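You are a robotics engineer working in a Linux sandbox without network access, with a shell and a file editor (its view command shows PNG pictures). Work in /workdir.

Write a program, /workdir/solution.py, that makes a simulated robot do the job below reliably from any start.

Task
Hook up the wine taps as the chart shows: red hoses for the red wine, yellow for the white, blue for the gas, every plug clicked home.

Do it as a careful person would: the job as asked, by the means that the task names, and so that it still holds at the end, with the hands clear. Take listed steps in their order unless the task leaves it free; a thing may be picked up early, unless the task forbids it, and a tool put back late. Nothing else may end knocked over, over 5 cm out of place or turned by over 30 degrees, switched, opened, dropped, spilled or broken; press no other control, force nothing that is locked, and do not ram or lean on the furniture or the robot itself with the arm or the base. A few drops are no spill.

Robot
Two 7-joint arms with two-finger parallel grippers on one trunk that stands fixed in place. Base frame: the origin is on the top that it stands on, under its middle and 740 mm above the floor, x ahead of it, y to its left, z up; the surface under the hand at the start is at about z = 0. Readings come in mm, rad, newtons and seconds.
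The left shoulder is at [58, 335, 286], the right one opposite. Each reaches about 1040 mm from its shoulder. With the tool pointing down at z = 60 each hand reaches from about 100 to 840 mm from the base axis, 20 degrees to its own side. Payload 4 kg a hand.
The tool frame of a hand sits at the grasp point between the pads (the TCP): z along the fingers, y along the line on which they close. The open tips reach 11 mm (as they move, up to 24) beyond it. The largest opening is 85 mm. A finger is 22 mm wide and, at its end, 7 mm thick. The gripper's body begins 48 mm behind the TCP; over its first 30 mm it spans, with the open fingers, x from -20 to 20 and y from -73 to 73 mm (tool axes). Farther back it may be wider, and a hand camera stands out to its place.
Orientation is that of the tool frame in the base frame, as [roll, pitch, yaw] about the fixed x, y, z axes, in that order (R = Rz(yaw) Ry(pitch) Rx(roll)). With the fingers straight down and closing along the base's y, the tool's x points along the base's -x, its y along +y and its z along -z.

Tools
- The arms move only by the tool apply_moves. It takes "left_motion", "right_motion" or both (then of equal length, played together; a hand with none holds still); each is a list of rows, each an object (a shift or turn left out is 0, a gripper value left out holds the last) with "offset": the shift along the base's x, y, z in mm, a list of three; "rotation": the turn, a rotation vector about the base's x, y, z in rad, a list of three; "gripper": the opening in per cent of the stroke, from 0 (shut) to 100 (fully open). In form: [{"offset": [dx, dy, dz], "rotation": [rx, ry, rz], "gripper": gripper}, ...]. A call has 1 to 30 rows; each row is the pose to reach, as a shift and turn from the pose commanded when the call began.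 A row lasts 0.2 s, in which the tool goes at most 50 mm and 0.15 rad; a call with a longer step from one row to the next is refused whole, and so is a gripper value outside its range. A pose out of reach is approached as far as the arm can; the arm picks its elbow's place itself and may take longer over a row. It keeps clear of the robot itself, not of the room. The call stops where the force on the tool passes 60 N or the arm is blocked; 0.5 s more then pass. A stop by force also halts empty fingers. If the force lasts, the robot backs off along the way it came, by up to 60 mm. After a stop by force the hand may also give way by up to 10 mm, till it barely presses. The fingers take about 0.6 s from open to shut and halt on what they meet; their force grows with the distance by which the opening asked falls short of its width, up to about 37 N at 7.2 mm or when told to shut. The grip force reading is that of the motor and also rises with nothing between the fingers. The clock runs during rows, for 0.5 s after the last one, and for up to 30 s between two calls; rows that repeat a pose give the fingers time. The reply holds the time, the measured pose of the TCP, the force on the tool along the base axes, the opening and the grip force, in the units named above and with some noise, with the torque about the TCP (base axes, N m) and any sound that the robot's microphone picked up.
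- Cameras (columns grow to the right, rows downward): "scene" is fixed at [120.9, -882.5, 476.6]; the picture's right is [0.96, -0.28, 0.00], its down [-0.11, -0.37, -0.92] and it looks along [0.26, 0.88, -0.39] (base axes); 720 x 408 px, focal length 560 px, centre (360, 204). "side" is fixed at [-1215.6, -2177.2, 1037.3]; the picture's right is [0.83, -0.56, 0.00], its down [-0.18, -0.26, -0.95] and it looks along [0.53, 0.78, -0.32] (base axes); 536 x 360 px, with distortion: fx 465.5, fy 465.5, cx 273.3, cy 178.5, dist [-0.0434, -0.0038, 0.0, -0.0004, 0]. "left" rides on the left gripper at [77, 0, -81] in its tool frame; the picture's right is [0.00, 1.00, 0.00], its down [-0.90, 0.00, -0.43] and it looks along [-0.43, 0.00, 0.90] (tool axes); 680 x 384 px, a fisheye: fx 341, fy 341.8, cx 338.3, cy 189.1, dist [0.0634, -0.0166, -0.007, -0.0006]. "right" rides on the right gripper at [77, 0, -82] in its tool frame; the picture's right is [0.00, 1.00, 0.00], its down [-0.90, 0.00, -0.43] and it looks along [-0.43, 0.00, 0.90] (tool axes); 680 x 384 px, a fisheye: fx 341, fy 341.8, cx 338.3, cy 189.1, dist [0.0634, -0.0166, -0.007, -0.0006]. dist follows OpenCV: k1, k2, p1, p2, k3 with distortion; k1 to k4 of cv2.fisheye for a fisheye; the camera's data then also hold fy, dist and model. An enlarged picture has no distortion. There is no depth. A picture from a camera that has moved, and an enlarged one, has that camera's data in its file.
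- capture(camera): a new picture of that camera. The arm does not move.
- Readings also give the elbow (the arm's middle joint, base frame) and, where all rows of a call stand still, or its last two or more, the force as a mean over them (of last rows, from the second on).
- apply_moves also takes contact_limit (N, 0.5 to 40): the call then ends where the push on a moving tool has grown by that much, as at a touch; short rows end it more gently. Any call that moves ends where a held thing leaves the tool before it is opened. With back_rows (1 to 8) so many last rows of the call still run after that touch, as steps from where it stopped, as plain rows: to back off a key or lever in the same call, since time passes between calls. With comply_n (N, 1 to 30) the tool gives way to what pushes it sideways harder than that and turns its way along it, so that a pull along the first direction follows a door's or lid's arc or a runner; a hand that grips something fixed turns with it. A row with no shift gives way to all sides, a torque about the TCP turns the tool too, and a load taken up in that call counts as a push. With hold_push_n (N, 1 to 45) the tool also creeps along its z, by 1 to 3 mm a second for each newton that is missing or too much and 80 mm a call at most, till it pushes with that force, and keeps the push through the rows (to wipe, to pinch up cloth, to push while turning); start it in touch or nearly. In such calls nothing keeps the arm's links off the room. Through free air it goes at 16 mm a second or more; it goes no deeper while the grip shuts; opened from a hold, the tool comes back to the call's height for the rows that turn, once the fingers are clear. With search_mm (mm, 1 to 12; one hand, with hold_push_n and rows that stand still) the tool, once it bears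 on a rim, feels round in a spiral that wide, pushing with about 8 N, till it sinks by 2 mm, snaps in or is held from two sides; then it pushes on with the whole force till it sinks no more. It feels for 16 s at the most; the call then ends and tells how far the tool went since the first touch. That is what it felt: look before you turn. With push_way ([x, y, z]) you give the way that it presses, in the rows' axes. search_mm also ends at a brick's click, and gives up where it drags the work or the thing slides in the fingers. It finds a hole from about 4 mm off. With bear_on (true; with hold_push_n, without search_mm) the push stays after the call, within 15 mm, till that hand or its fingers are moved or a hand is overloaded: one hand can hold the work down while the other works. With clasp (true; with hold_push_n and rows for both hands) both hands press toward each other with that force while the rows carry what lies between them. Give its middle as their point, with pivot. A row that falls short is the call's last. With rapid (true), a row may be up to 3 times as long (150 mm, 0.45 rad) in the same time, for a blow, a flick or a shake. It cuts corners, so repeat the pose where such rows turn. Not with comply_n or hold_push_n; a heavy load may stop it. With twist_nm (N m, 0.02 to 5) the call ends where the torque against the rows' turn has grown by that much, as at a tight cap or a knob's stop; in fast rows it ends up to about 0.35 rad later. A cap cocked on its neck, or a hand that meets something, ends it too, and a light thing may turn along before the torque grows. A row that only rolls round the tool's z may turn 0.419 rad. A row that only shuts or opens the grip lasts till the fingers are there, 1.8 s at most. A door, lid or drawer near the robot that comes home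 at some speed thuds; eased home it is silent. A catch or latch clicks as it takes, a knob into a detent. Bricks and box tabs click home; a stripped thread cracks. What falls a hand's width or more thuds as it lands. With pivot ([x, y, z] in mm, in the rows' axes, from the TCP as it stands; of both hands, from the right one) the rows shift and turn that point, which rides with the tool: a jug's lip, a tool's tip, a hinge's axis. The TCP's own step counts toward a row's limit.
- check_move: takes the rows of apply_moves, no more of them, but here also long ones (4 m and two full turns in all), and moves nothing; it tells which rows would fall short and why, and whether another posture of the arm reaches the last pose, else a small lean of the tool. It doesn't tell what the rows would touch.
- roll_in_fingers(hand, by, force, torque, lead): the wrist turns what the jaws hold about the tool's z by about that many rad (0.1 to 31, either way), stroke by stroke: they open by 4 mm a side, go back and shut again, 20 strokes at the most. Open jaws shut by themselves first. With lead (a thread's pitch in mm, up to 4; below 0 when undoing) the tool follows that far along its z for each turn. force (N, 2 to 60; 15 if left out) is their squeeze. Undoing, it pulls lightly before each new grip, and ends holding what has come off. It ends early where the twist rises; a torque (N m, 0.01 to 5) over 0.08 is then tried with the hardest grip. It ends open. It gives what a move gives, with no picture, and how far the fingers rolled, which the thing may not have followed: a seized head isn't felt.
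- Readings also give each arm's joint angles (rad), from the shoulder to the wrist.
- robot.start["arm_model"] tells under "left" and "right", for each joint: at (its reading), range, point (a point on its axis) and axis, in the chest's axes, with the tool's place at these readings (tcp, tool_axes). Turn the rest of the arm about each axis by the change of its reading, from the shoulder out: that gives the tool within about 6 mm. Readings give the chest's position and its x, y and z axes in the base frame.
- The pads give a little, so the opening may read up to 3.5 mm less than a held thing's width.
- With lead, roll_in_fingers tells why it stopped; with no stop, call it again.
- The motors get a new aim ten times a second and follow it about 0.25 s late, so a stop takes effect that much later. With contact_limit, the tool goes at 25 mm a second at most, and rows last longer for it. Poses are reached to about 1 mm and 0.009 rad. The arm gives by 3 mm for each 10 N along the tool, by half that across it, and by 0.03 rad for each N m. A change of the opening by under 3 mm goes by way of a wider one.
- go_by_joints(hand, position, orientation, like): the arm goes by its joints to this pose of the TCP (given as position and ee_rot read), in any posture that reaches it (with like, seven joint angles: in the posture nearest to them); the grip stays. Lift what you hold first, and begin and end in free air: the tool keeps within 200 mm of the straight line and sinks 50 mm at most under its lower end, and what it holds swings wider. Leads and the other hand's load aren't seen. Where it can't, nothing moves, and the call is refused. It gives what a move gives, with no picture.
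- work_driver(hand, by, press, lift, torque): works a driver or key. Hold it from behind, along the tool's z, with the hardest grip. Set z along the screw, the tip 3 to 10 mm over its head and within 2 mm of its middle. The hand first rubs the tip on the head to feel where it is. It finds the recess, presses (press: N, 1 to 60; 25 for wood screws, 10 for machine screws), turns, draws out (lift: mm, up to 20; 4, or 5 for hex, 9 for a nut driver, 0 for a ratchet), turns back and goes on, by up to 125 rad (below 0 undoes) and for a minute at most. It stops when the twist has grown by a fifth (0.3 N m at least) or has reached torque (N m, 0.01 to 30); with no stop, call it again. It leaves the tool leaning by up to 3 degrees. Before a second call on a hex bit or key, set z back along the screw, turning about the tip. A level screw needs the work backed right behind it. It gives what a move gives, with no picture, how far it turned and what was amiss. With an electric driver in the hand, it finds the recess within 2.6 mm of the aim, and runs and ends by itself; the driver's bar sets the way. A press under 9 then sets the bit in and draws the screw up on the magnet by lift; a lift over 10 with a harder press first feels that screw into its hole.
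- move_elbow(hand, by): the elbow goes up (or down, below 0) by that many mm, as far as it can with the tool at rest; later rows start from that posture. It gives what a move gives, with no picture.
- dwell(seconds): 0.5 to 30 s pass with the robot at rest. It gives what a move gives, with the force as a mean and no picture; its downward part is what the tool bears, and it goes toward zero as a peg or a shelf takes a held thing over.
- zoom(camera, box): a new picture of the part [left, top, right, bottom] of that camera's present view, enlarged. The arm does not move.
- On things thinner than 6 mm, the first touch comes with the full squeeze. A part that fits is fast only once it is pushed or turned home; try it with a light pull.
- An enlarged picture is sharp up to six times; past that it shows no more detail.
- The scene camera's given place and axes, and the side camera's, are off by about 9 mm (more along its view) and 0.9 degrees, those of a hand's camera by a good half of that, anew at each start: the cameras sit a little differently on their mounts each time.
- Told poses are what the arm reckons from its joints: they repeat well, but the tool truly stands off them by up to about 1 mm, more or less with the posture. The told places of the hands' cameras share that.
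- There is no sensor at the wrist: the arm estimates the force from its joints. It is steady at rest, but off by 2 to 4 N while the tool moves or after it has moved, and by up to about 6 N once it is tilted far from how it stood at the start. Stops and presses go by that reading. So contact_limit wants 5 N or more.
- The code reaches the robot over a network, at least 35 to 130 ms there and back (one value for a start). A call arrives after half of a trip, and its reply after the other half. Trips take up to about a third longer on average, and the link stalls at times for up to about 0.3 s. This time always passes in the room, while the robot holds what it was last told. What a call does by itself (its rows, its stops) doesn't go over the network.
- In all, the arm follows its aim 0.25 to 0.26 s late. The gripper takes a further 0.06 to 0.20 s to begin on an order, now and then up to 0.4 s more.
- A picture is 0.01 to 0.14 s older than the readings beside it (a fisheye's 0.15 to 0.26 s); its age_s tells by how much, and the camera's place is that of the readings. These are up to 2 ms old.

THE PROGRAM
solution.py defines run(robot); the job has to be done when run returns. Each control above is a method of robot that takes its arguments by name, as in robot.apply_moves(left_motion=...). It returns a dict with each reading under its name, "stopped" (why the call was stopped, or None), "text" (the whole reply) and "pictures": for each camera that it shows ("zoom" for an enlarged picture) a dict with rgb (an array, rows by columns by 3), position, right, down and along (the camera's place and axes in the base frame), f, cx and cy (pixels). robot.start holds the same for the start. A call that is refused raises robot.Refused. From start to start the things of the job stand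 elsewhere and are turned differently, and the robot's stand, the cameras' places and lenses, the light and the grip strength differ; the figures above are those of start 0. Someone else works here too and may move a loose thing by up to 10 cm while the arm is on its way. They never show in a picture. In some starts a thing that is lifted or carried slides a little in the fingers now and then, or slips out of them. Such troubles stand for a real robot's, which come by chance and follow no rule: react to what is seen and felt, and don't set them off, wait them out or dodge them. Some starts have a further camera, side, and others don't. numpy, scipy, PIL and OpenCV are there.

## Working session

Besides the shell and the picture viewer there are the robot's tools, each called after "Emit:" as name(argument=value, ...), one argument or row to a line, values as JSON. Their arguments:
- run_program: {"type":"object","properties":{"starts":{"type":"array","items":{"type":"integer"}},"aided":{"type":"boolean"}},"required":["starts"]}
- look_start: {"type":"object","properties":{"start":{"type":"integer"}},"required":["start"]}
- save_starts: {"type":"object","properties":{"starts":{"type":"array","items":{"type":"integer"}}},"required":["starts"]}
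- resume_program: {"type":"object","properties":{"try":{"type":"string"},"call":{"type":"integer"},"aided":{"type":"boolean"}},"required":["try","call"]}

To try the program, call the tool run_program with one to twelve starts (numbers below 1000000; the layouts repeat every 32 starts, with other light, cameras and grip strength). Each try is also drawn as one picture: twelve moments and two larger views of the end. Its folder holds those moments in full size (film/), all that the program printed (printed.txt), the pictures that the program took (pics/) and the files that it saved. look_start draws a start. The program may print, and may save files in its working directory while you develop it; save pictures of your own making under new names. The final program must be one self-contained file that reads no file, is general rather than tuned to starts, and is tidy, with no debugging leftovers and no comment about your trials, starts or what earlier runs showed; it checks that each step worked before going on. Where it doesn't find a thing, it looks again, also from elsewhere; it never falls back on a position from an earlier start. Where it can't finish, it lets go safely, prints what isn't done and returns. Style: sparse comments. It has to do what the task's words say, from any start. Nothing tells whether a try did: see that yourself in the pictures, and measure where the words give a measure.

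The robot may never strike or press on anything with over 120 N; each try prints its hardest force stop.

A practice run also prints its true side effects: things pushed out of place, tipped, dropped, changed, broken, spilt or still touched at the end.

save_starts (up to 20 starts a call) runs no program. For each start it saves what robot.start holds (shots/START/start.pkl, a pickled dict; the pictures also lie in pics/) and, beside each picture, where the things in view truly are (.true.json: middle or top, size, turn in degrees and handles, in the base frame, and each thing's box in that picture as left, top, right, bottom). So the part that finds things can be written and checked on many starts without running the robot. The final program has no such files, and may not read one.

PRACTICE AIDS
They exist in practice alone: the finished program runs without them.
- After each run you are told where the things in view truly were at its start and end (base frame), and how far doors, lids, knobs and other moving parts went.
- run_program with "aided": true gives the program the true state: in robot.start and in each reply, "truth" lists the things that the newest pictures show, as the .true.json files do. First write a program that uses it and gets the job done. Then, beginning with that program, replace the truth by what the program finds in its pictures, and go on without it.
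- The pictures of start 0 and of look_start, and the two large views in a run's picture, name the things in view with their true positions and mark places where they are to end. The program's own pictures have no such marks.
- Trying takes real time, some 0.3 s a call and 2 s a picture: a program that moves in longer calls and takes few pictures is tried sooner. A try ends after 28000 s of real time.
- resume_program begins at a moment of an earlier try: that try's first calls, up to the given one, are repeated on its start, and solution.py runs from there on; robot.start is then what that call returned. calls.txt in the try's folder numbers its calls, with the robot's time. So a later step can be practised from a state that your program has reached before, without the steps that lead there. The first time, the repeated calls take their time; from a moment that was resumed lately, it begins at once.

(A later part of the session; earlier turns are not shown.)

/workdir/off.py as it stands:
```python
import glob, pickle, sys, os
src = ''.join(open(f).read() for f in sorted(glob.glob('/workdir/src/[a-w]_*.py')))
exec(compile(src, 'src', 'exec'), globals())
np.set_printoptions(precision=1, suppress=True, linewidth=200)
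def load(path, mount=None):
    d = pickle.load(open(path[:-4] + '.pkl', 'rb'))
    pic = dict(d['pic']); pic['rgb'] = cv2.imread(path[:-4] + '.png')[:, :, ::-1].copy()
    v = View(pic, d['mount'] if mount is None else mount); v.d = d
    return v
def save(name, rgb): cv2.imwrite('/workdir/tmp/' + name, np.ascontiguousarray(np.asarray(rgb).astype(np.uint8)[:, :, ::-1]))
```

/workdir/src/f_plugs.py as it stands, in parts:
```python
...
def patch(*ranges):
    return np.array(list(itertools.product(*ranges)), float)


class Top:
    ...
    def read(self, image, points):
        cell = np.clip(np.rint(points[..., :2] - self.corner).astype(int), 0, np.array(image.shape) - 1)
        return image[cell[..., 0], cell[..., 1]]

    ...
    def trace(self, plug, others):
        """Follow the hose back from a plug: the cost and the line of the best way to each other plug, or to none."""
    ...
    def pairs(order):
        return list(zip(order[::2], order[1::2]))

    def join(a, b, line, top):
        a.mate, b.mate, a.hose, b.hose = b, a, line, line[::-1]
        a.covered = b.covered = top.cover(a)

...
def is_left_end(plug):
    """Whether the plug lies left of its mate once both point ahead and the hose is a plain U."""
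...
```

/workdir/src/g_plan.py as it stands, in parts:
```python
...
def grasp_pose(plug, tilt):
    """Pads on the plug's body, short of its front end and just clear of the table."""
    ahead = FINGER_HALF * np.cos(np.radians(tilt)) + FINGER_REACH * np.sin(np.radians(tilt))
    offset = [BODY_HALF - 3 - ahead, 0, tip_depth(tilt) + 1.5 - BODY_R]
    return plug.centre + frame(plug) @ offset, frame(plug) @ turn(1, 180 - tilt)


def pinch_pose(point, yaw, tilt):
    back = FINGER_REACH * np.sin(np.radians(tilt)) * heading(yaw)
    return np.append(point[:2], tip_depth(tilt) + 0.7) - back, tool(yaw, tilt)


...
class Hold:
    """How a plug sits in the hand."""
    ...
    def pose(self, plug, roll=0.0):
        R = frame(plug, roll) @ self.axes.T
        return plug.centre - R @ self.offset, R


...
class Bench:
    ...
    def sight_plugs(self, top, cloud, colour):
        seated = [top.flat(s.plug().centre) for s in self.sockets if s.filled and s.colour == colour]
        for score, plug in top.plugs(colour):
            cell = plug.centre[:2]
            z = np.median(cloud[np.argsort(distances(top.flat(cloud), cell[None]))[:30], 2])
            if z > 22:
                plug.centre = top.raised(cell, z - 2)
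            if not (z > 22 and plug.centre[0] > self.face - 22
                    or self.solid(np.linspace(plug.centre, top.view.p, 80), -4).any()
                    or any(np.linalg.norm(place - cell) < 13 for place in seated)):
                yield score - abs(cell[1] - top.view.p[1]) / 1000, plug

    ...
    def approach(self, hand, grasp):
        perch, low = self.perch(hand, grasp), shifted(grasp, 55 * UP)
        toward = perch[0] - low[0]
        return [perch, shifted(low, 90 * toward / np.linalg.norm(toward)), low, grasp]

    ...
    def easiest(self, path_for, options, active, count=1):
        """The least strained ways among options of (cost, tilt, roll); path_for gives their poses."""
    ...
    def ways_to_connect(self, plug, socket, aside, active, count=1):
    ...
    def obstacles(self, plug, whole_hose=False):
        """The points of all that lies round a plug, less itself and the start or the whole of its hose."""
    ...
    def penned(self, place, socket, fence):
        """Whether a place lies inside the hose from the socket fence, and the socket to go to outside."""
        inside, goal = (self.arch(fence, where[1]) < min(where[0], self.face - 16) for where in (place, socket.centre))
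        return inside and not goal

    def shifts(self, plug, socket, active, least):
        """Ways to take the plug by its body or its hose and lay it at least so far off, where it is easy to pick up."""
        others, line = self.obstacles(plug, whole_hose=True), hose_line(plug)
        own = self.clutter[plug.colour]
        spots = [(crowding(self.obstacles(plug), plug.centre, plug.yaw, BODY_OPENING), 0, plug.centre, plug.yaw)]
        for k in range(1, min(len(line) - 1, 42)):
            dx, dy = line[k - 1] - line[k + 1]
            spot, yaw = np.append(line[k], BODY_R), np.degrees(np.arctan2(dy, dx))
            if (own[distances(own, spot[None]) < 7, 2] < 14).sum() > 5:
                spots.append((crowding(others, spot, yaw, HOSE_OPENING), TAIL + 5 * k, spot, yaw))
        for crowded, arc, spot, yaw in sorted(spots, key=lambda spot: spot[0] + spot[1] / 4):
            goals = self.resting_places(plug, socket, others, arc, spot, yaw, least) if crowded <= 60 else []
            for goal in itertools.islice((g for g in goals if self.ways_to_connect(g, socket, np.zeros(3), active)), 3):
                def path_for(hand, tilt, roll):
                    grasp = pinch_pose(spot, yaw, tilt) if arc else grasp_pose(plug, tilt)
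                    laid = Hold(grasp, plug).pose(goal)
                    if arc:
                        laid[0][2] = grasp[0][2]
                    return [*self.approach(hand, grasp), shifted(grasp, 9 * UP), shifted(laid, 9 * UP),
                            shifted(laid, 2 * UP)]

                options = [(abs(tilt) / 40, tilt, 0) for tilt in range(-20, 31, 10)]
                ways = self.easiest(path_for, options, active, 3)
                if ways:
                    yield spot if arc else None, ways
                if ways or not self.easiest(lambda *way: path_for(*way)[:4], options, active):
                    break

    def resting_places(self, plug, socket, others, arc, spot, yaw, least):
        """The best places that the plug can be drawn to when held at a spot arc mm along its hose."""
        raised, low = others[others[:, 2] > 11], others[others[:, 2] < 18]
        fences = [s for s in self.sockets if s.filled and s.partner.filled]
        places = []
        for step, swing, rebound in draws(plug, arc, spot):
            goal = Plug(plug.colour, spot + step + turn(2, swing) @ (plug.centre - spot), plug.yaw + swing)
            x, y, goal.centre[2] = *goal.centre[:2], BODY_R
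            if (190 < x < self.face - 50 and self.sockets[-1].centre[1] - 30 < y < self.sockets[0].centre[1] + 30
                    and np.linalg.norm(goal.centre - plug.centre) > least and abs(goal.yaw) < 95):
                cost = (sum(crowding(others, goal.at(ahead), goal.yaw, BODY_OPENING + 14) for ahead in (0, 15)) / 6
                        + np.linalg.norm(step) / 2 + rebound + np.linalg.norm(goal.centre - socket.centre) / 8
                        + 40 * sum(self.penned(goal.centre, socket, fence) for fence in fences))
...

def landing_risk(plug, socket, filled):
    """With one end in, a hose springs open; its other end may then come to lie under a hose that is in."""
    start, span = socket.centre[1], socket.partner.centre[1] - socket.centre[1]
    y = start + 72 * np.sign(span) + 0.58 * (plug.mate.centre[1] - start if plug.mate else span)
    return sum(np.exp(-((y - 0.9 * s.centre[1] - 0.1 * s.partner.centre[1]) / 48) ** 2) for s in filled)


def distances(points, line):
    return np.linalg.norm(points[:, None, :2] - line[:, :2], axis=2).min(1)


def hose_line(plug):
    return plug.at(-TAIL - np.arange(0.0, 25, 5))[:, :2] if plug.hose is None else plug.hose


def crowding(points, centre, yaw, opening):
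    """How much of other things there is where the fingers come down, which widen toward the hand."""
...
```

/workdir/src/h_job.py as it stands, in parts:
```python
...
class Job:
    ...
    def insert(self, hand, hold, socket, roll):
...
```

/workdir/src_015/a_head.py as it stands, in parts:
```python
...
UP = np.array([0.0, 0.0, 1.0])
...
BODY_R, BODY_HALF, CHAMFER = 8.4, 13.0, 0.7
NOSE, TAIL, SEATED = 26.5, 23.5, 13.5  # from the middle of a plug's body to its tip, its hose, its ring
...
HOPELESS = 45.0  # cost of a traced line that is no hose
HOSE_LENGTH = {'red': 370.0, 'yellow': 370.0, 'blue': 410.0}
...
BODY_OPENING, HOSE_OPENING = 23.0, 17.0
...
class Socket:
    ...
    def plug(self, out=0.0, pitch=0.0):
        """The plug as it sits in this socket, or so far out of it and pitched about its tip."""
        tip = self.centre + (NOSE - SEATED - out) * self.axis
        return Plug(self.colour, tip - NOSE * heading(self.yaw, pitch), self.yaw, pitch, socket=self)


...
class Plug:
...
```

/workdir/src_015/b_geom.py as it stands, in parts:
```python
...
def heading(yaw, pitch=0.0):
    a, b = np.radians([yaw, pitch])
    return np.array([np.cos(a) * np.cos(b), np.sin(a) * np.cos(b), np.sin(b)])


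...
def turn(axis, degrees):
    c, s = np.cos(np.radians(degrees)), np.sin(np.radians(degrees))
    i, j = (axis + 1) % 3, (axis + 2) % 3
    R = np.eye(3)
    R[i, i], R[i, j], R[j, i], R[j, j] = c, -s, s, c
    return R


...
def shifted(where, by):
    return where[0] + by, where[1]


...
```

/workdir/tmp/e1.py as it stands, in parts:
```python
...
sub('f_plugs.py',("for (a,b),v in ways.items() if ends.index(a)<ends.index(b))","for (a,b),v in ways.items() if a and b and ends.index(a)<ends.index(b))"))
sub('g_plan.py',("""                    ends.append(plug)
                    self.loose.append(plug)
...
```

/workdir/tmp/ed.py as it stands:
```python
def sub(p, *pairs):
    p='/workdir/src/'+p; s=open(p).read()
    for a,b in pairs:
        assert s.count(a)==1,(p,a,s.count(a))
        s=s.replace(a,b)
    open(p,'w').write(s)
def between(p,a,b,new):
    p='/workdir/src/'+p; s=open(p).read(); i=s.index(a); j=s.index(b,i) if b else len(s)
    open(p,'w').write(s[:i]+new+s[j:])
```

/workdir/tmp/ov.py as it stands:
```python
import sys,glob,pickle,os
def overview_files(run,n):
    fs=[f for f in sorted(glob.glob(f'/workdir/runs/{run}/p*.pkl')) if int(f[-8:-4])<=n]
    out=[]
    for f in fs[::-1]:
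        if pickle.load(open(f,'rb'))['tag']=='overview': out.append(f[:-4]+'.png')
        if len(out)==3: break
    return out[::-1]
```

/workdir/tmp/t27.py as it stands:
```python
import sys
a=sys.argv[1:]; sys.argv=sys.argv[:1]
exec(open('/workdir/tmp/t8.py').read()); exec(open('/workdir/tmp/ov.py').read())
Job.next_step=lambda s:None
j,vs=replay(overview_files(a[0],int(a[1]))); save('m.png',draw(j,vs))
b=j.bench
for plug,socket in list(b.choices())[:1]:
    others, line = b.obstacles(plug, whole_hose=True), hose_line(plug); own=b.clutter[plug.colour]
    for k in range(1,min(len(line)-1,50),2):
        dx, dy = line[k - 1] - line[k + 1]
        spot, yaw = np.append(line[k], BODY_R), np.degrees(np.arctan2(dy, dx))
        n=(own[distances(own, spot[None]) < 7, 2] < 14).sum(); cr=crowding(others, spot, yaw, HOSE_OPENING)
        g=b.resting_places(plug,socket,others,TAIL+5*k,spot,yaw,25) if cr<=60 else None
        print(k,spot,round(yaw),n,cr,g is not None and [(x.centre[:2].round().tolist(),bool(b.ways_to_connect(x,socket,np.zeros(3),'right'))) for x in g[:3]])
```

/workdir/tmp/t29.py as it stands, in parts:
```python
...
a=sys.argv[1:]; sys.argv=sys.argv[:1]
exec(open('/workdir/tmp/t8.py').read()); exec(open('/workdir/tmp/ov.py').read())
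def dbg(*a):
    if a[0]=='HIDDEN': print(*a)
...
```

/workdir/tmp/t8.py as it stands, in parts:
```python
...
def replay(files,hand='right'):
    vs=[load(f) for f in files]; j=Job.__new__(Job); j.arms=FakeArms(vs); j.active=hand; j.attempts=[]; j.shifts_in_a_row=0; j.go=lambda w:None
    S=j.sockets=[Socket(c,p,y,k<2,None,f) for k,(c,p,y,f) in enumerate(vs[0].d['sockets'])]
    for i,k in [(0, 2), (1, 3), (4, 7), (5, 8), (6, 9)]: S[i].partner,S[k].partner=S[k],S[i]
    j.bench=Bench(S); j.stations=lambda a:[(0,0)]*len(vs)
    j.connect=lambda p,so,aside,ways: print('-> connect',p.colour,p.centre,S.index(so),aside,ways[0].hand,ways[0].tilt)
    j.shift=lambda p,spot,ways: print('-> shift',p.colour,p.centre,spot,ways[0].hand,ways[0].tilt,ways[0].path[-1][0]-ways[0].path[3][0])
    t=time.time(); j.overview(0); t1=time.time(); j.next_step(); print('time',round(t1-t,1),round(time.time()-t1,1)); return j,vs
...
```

View /workdir/tmp/m.png

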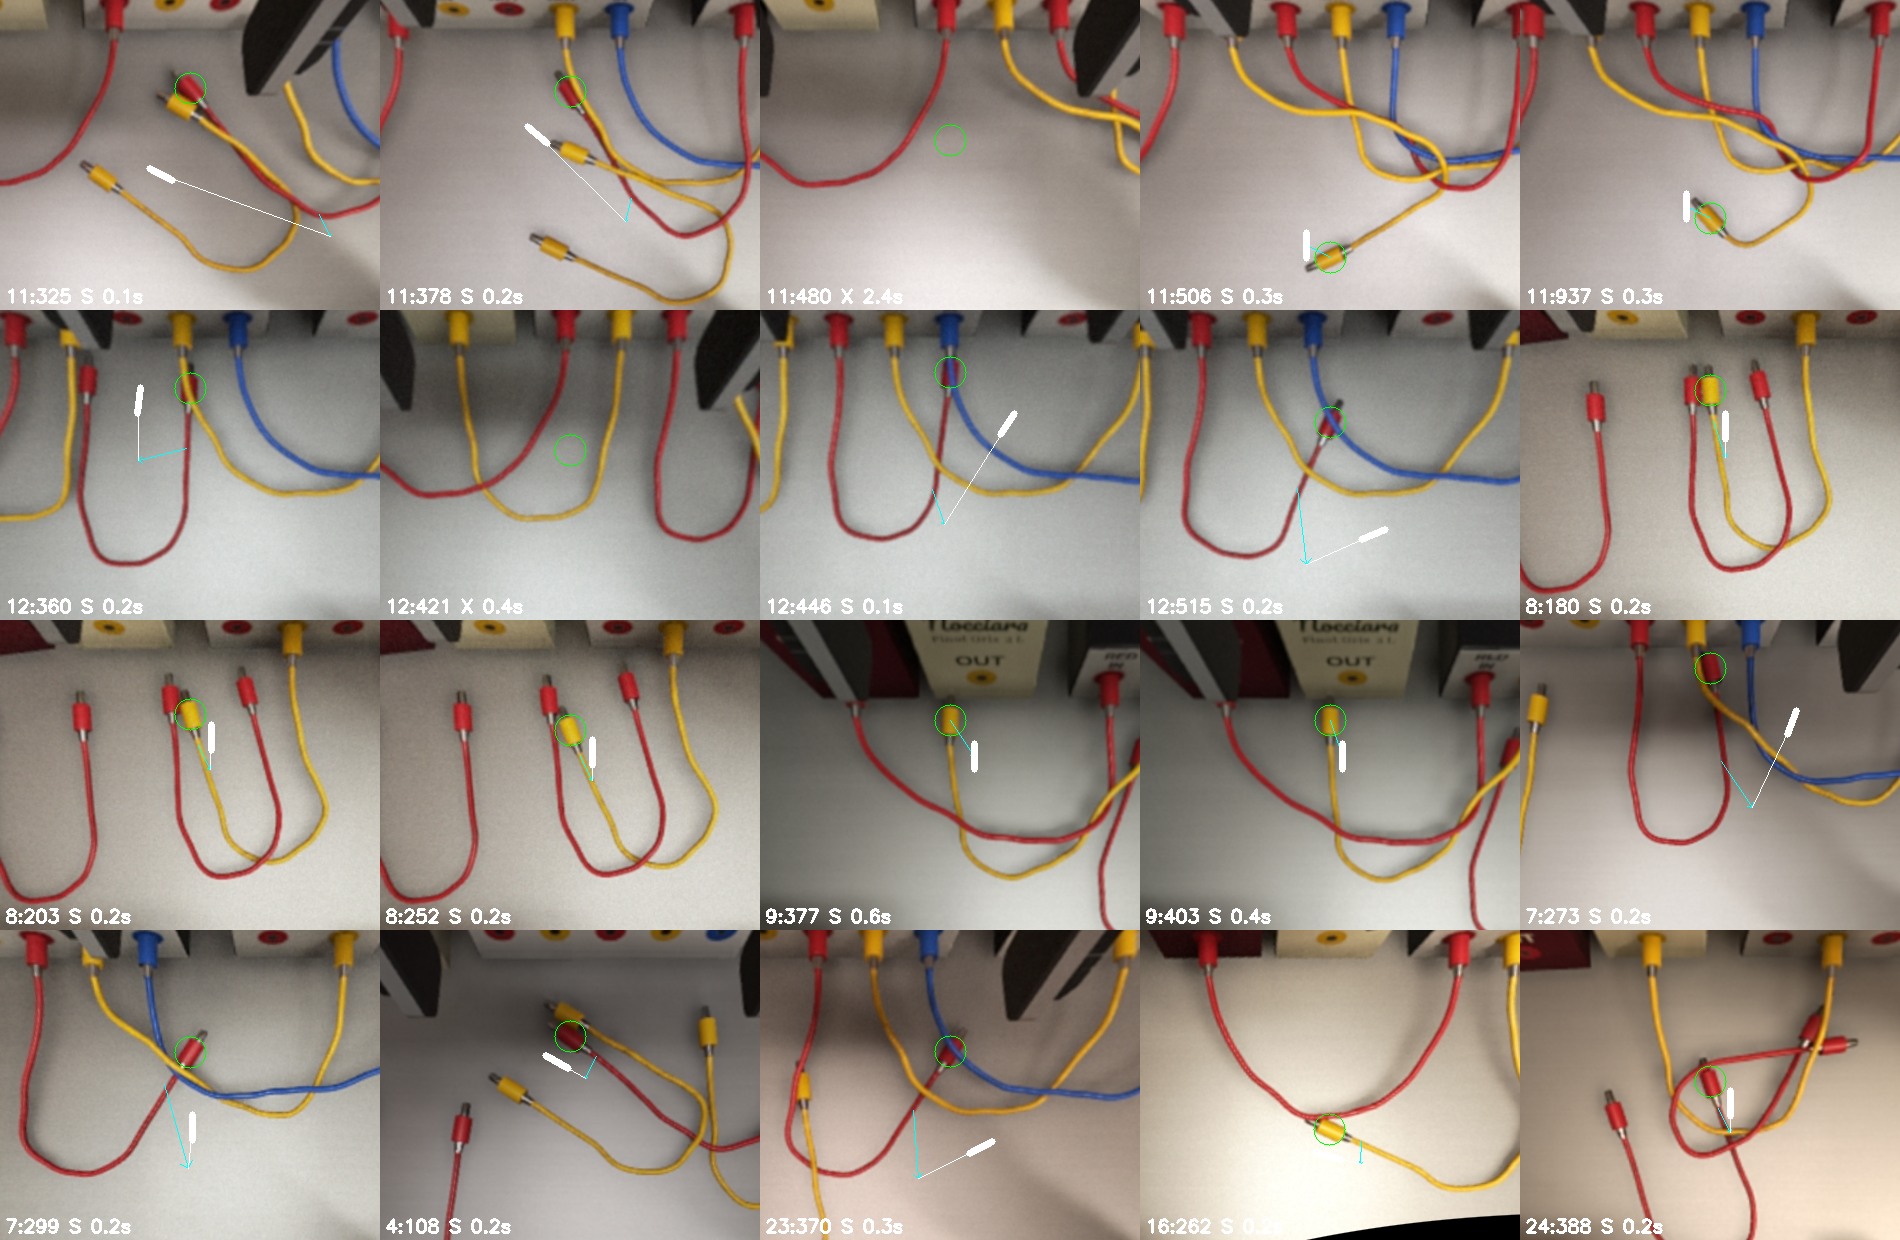

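```bash
cd /workdir; timeout 300 python3 tmp/t27.py 012_start12 421; cp tmp/m.png tmp/m1.png; timeout 300 python3 tmp/t27.py 015_start11 480; python3 -c "
import cv2,numpy as np
cv2.imwrite('/workdir/tmp/m.png',np.hstack([cv2.imread('/workdir/tmp/m1.png')[:,150:950],cv2.imread('/workdir/tmp/m.png')[:,150:1000]]))"
```

```text
red [402. -96.  45.]0 [457. 320.   8.]-168 
time 2.6 0.0
1 [484.5 325.8   8.4] -168 0 0 []
3 [494.3 327.8   8.4] -168 0 0 []
yellow [400. -47.  45.]0 [ 117. -204.    8.]160 0-1:4,390*
time 2.7 0.0
1 [ 143.6 -213.9    8.4] 160 11 0 []
3 [ 153.  -217.3    8.4] 160 11 0 []
5 [ 162.4 -220.6    8.4] 160 11 0 []
7 [ 171.8 -224.     8.4] 160 11 0 []
9 [ 181.3 -227.3    8.4] 160 10 0 []
11 [ 190.6 -231.     8.4] 156 12 0 []
13 [ 199.7 -235.     8.4] 156 13 0 []
15 [ 208.9 -239.     8.4] 154 12 0 []
17 [ 217.8 -243.6    8.4] 152 13 0 []
19 [ 226.5 -248.5    8.4] 150 15 52 []
21 [ 235.5 -252.8    8.4] 158 4 248 False
23 [ 245.  -255.9    8.4] 164 0 428 False
25 [ 254.8 -257.6    8.4] -179 0 692 False
27 [ 264.5 -255.5    8.4] -157 0 908 False
29 [ 273.2 -250.5    8.4] -146 0 644 False
31 [ 280.6 -243.8    8.4] -131 0 528 False
33 [ 286.8 -236.     8.4] -129 0 380 False
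35 [ 292.7 -228.     8.4] -123 0 284 False
37 [ 297.8 -219.4    8.4] -121 0 304 False
39 [ 302.9 -210.7    8.4] -121 0 368 False
41 [ 308.  -202.1    8.4] -119 0 544 False
43 [ 312.2 -193.     8.4] -111 0 652 False
45 [ 315.3 -183.6    8.4] -109 0 700 False
47 [ 318.5 -174.1    8.4] -109 0 668 False
49 [ 321.7 -164.6    8.4] -107 0 756 False
```

View /workdir/tmp/m.png

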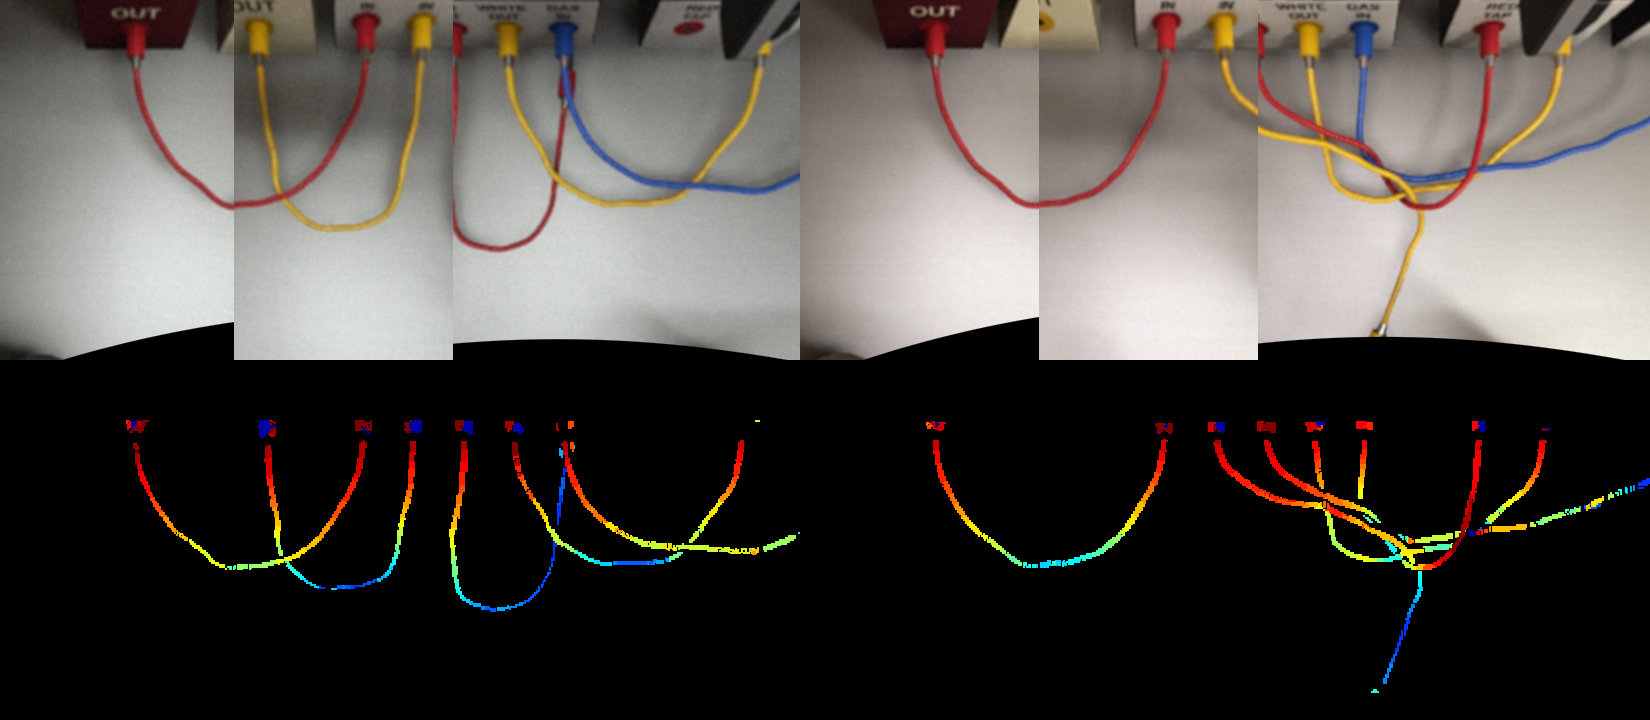

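```bash
cd /workdir; python3 - <<'E'
import sys; sys.path.insert(0,'/workdir/tmp')
from ed import *
between('g_plan.py','    def shifts(','def landing_risk','''    def shifts(self, plug, socket, active, least):
        """Ways to take the plug by its body or its hose and lay it at least so far off, where it is easy to pick up."""
        others, line = self.obstacles(plug, whole_hose=True), hose_line(plug)
        own = self.clutter[plug.colour]
        spots = [(crowding(self.obstacles(plug), plug.centre, plug.yaw, BODY_OPENING), 0, plug.centre, plug.yaw)]
        for k in range(1, min(len(line) - 1, 42)):
            dx, dy = line[k - 1] - line[k + 1]
            spot, yaw = np.append(line[k], BODY_R), np.degrees(np.arctan2(dy, dx))
            if (own[distances(own, spot[None]) < 7, 2] < 14).sum() > 5:
                spots.append((crowding(others, spot, yaw, HOSE_OPENING), TAIL + 5 * k, spot, yaw))
        spots = sorted((spot for spot in spots if spot[0] <= 60), key=lambda spot: spot[0] + spot[1] / 4)
        options = [(abs(tilt) / 40, tilt, 0) for tilt in range(-20, 31, 10)]
        for final, (_, arc, spot, yaw) in itertools.product((True, False), spots):
            def path_for(hand, tilt, roll, goal=plug):
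                grasp = pinch_pose(spot, yaw, tilt) if arc else grasp_pose(plug, tilt)
                laid = Hold(grasp, plug).pose(goal)
                if arc:
                    laid[0][2] = grasp[0][2]
                return [*self.approach(hand, grasp), shifted(grasp, 9 * UP), shifted(laid, 9 * UP),
                        shifted(laid, 2 * UP)]

            if self.easiest(path_for, options, active):
                goals = (goal for goal in self.resting_places(plug, socket, others, arc, spot, yaw, least)
                         if not final or self.ways_to_connect(goal, socket, np.zeros(3), active))
                plans = (self.easiest(functools.partial(path_for, goal=goal), options, active, 3) for goal in goals)
                ways = next(filter(None, itertools.islice(plans, 4)), None)
                if ways:
                    yield spot if arc else None, ways

    def resting_places(self, plug, socket, others, arc, spot, yaw, least):
        """The best places that the plug can be drawn to when held at a spot arc mm along its hose."""
        raised, low = others[others[:, 2] > 11], others[others[:, 2] < 18]
        fences = [s for s in self.sockets if s.filled and s.partner.filled]
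        places = []
        for step, swing, effort in draws(plug, arc, spot):
            x, y, _ = spot + step + turn(2, swing) @ (plug.centre - spot)
            goal = Plug(plug.colour, np.array([x, y, BODY_R]), plug.yaw + swing)
            if (190 < x < self.face - 50 and self.sockets[-1].centre[1] - 30 < y < self.sockets[0].centre[1] + 30
                    and np.linalg.norm(goal.centre - plug.centre) > least):
                cost = (sum(crowding(others, goal.at(ahead), goal.yaw, BODY_OPENING + 14) for ahead in (0, 15)) / 6
                        + effort + np.linalg.norm(goal.centre - socket.centre) / 8 + max(0, abs(goal.yaw) - 60) / 2
                        + 40 * sum(self.penned(goal.centre, socket, fence) for fence in fences)
                        + (rebound(plug, goal) if plug.mate else 0))
                places.append([cost, step, swing, goal])
        places = sorted(places, key=lambda place: place[0])[:80]
        for place in places:
            _, step, swing, goal = place
            way = [(spot + t * step, t * swing) for t in np.linspace(0.1, 1, 10)]
            place[0] += max(crowding(raised, at, yaw + turned, 10) for at, turned in way) / 3
            place[0] += np.mean([crowding(low, at + turn(2, turned) @ (plug.centre - spot), plug.yaw + turned, 6)
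                                 for at, turned in way]) / 4
        return [place[3] for place in sorted(places, key=lambda place: place[0])[:25]]


def draws(plug, arc, spot):
    """Steps and turns that a plug follows when held at a spot: pulls, and swings about its hose's bend."""
    swing = -np.clip(plug.yaw, *np.array([-1, 1]) * max(0.0, 120 - 2 * arc))
    slack = HOSE_LENGTH[plug.colour] - max(0, arc - TAIL) - 60
    for step in patch(np.arange(-132, 133, 12), np.arange(-132, 133, 12), [0]):
        moved = spot + step + turn(2, swing) @ (plug.centre - spot) - plug.centre
        pushed = arc and moved @ plug.axis > min(0, 35 - arc) / 2
        taut = plug.mate and plug.mate.socket and np.linalg.norm(spot + step - plug.mate.at(-TAIL)) > slack
        if not (pushed or taut):
            yield step, swing, np.linalg.norm(step) / 2
    if plug.hose is not None:
        bend = np.append(plug.hose[min(max(38, int(arc / 5) + 8), len(plug.hose) - 1)], BODY_R)
        for swing, pull in itertools.product(range(-96, 97, 8), (0, 15, 30, 45)):
            step = bend + turn(2, swing) @ (spot - bend - pull * plug.axis) - spot
            yield step, swing, np.linalg.norm(step) / 2 + pull / 4 + abs(swing) / 6


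def rebound(plug, goal):
    """How far a plug will spring back from a goal that bends its hose into a narrow U."""
    outward = 1 if is_left_end(plug) else -1
    before, after = (outward * (end.centre[1] - plug.mate.centre[1]) for end in (plug, goal))
    return max(0, min(before, 180 if plug.mate.socket else 80) - after)


''')
sub('g_plan.py',("(z > 22 and plug.centre[0] > self.face - 22\n","(plug.centre[0] > self.face - (22 if z > 22 else 5)\n"))
E
time timeout 550 python3 tmp/t29.py 015_start11:325:378:480:506:937 012_start12:360:421:446:515 012_start8:180 015_start8:247:283:342:467:516
```

```text
012_start12 421 no plug that could go in next was found
real	0m49.868s
user	0m49.645s
sys	0m0.290s
```

View /workdir/tmp/m.png

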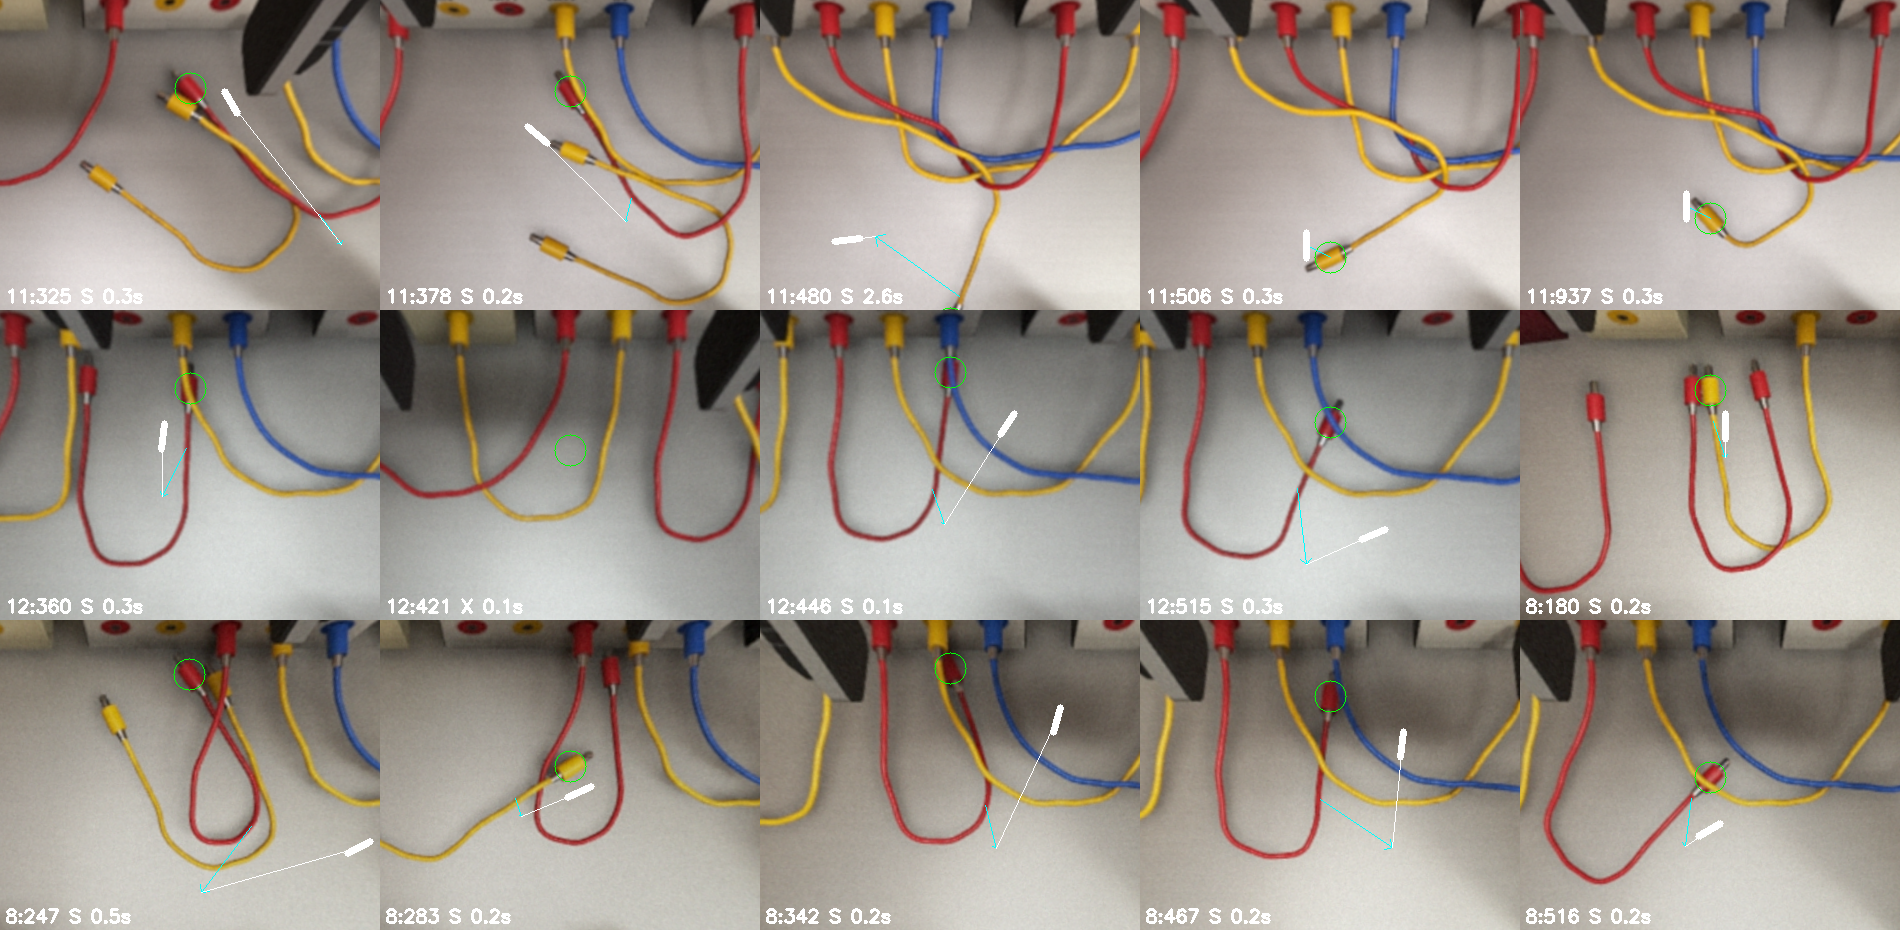

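```bash
cd /workdir; cat > tmp/t30.py <<'E'
import sys
a=sys.argv[1:]; sys.argv=sys.argv[:1]
exec(open('/workdir/tmp/t8.py').read()); exec(open('/workdir/tmp/ov.py').read())
Job.next_step=lambda s:None
_pu=pair_up
def pair_up(tops,ends,count):
    for p in ends:
        for t in tops:
            w=t.trace(p,[e for e in ends if e is not p]); print(p.colour,p.centre,round(t.view.p[1]),{(k and ends.index(k)):(round(v[0],1),v[1][-1]) for k,v in w.items()})
    _pu(tops,ends,count)
j,vs=replay(overview_files(a[0],int(a[1])))
E
timeout 100 python3 tmp/t30.py 012_start12 421
```

```text
red [401.6 -96.5  45. ] -195 {None: (np.float64(11.4), array([ 353.1, -196.9]))}
red [401.6 -96.5  45. ] 30 {None: (np.float64(8.4), array([ 351.7, -193.2]))}
red [401.6 -96.5  45. ] 242 {None: (np.float64(8.9), array([ 361.6, -188.1]))}
red [ 377.6 -199.8    8.4] -195 {None: (np.float64(35.5), array([ 772.5, -146.8]))}
red [ 377.6 -199.8    8.4] 30 {None: (np.float64(44.3), array([ 775.7, -216. ]))}
red [ 377.6 -199.8    8.4] 242 {None: (np.float64(20.9), array([ 233.6, -167.1]))}
red [402. -96.  45.]0 [ 378. -200.    8.]-173 
time 3.1 0.0
```

```bash
cd /workdir; python3 - <<'E'
import sys; sys.path.insert(0,'/workdir/tmp')
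from ed import *
between('f_plugs.py','    best = min(itertools.permutations(ends)',"    dbg(ends and ends[0].colour",'''    def cost(*pair):
        return ways.get(pair, (HOPELESS,))[0]

    for pair in pairs(min(itertools.permutations(ends), key=lambda order: sum(cost(*p) for p in pairs(order)))):
        if pair in ways:
            join(*pair, *ways[pair][1:])
    for plug in sorted(ends, key=lambda end: cost(end, None)):
        if plug in ends and not plug.mate and cost(plug, None) < HOPELESS / 2:
            _, line, top = ways[plug, None]
            dx, dy = line[-1] - line[-7]
            yaw = np.degrees(np.arctan2(dy, dx))
            hidden = Plug(plug.colour, np.append(line[-1], BODY_R) + TAIL * heading(yaw), yaw)
            near = [end for end in ends if np.linalg.norm(hidden.centre - end.centre) < 25]
            if near and near[0] is not plug and not (near[0].mate or near[0].socket):
                hidden.centre = near[0].centre
                ends.remove(near.pop(0))
            if len(ends) < count and not near:
                dbg('HIDDEN', hidden.centre, round(yaw), ways[plug, None][0])
                ends.append(hidden)
                join(plug, hidden, line, top)
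    single = [end for end in ends if not end.mate]
    if len(single) == 2 and len(ends) == count:
        single[0].mate, single[1].mate = single[::-1]
''')
E
timeout 550 python3 tmp/t29.py 012_start12:421; ./mk.sh
```

```text
HIDDEN [ 377.6 -199.8    8.4] -13 8.427911070711083
1520 solution.py
```

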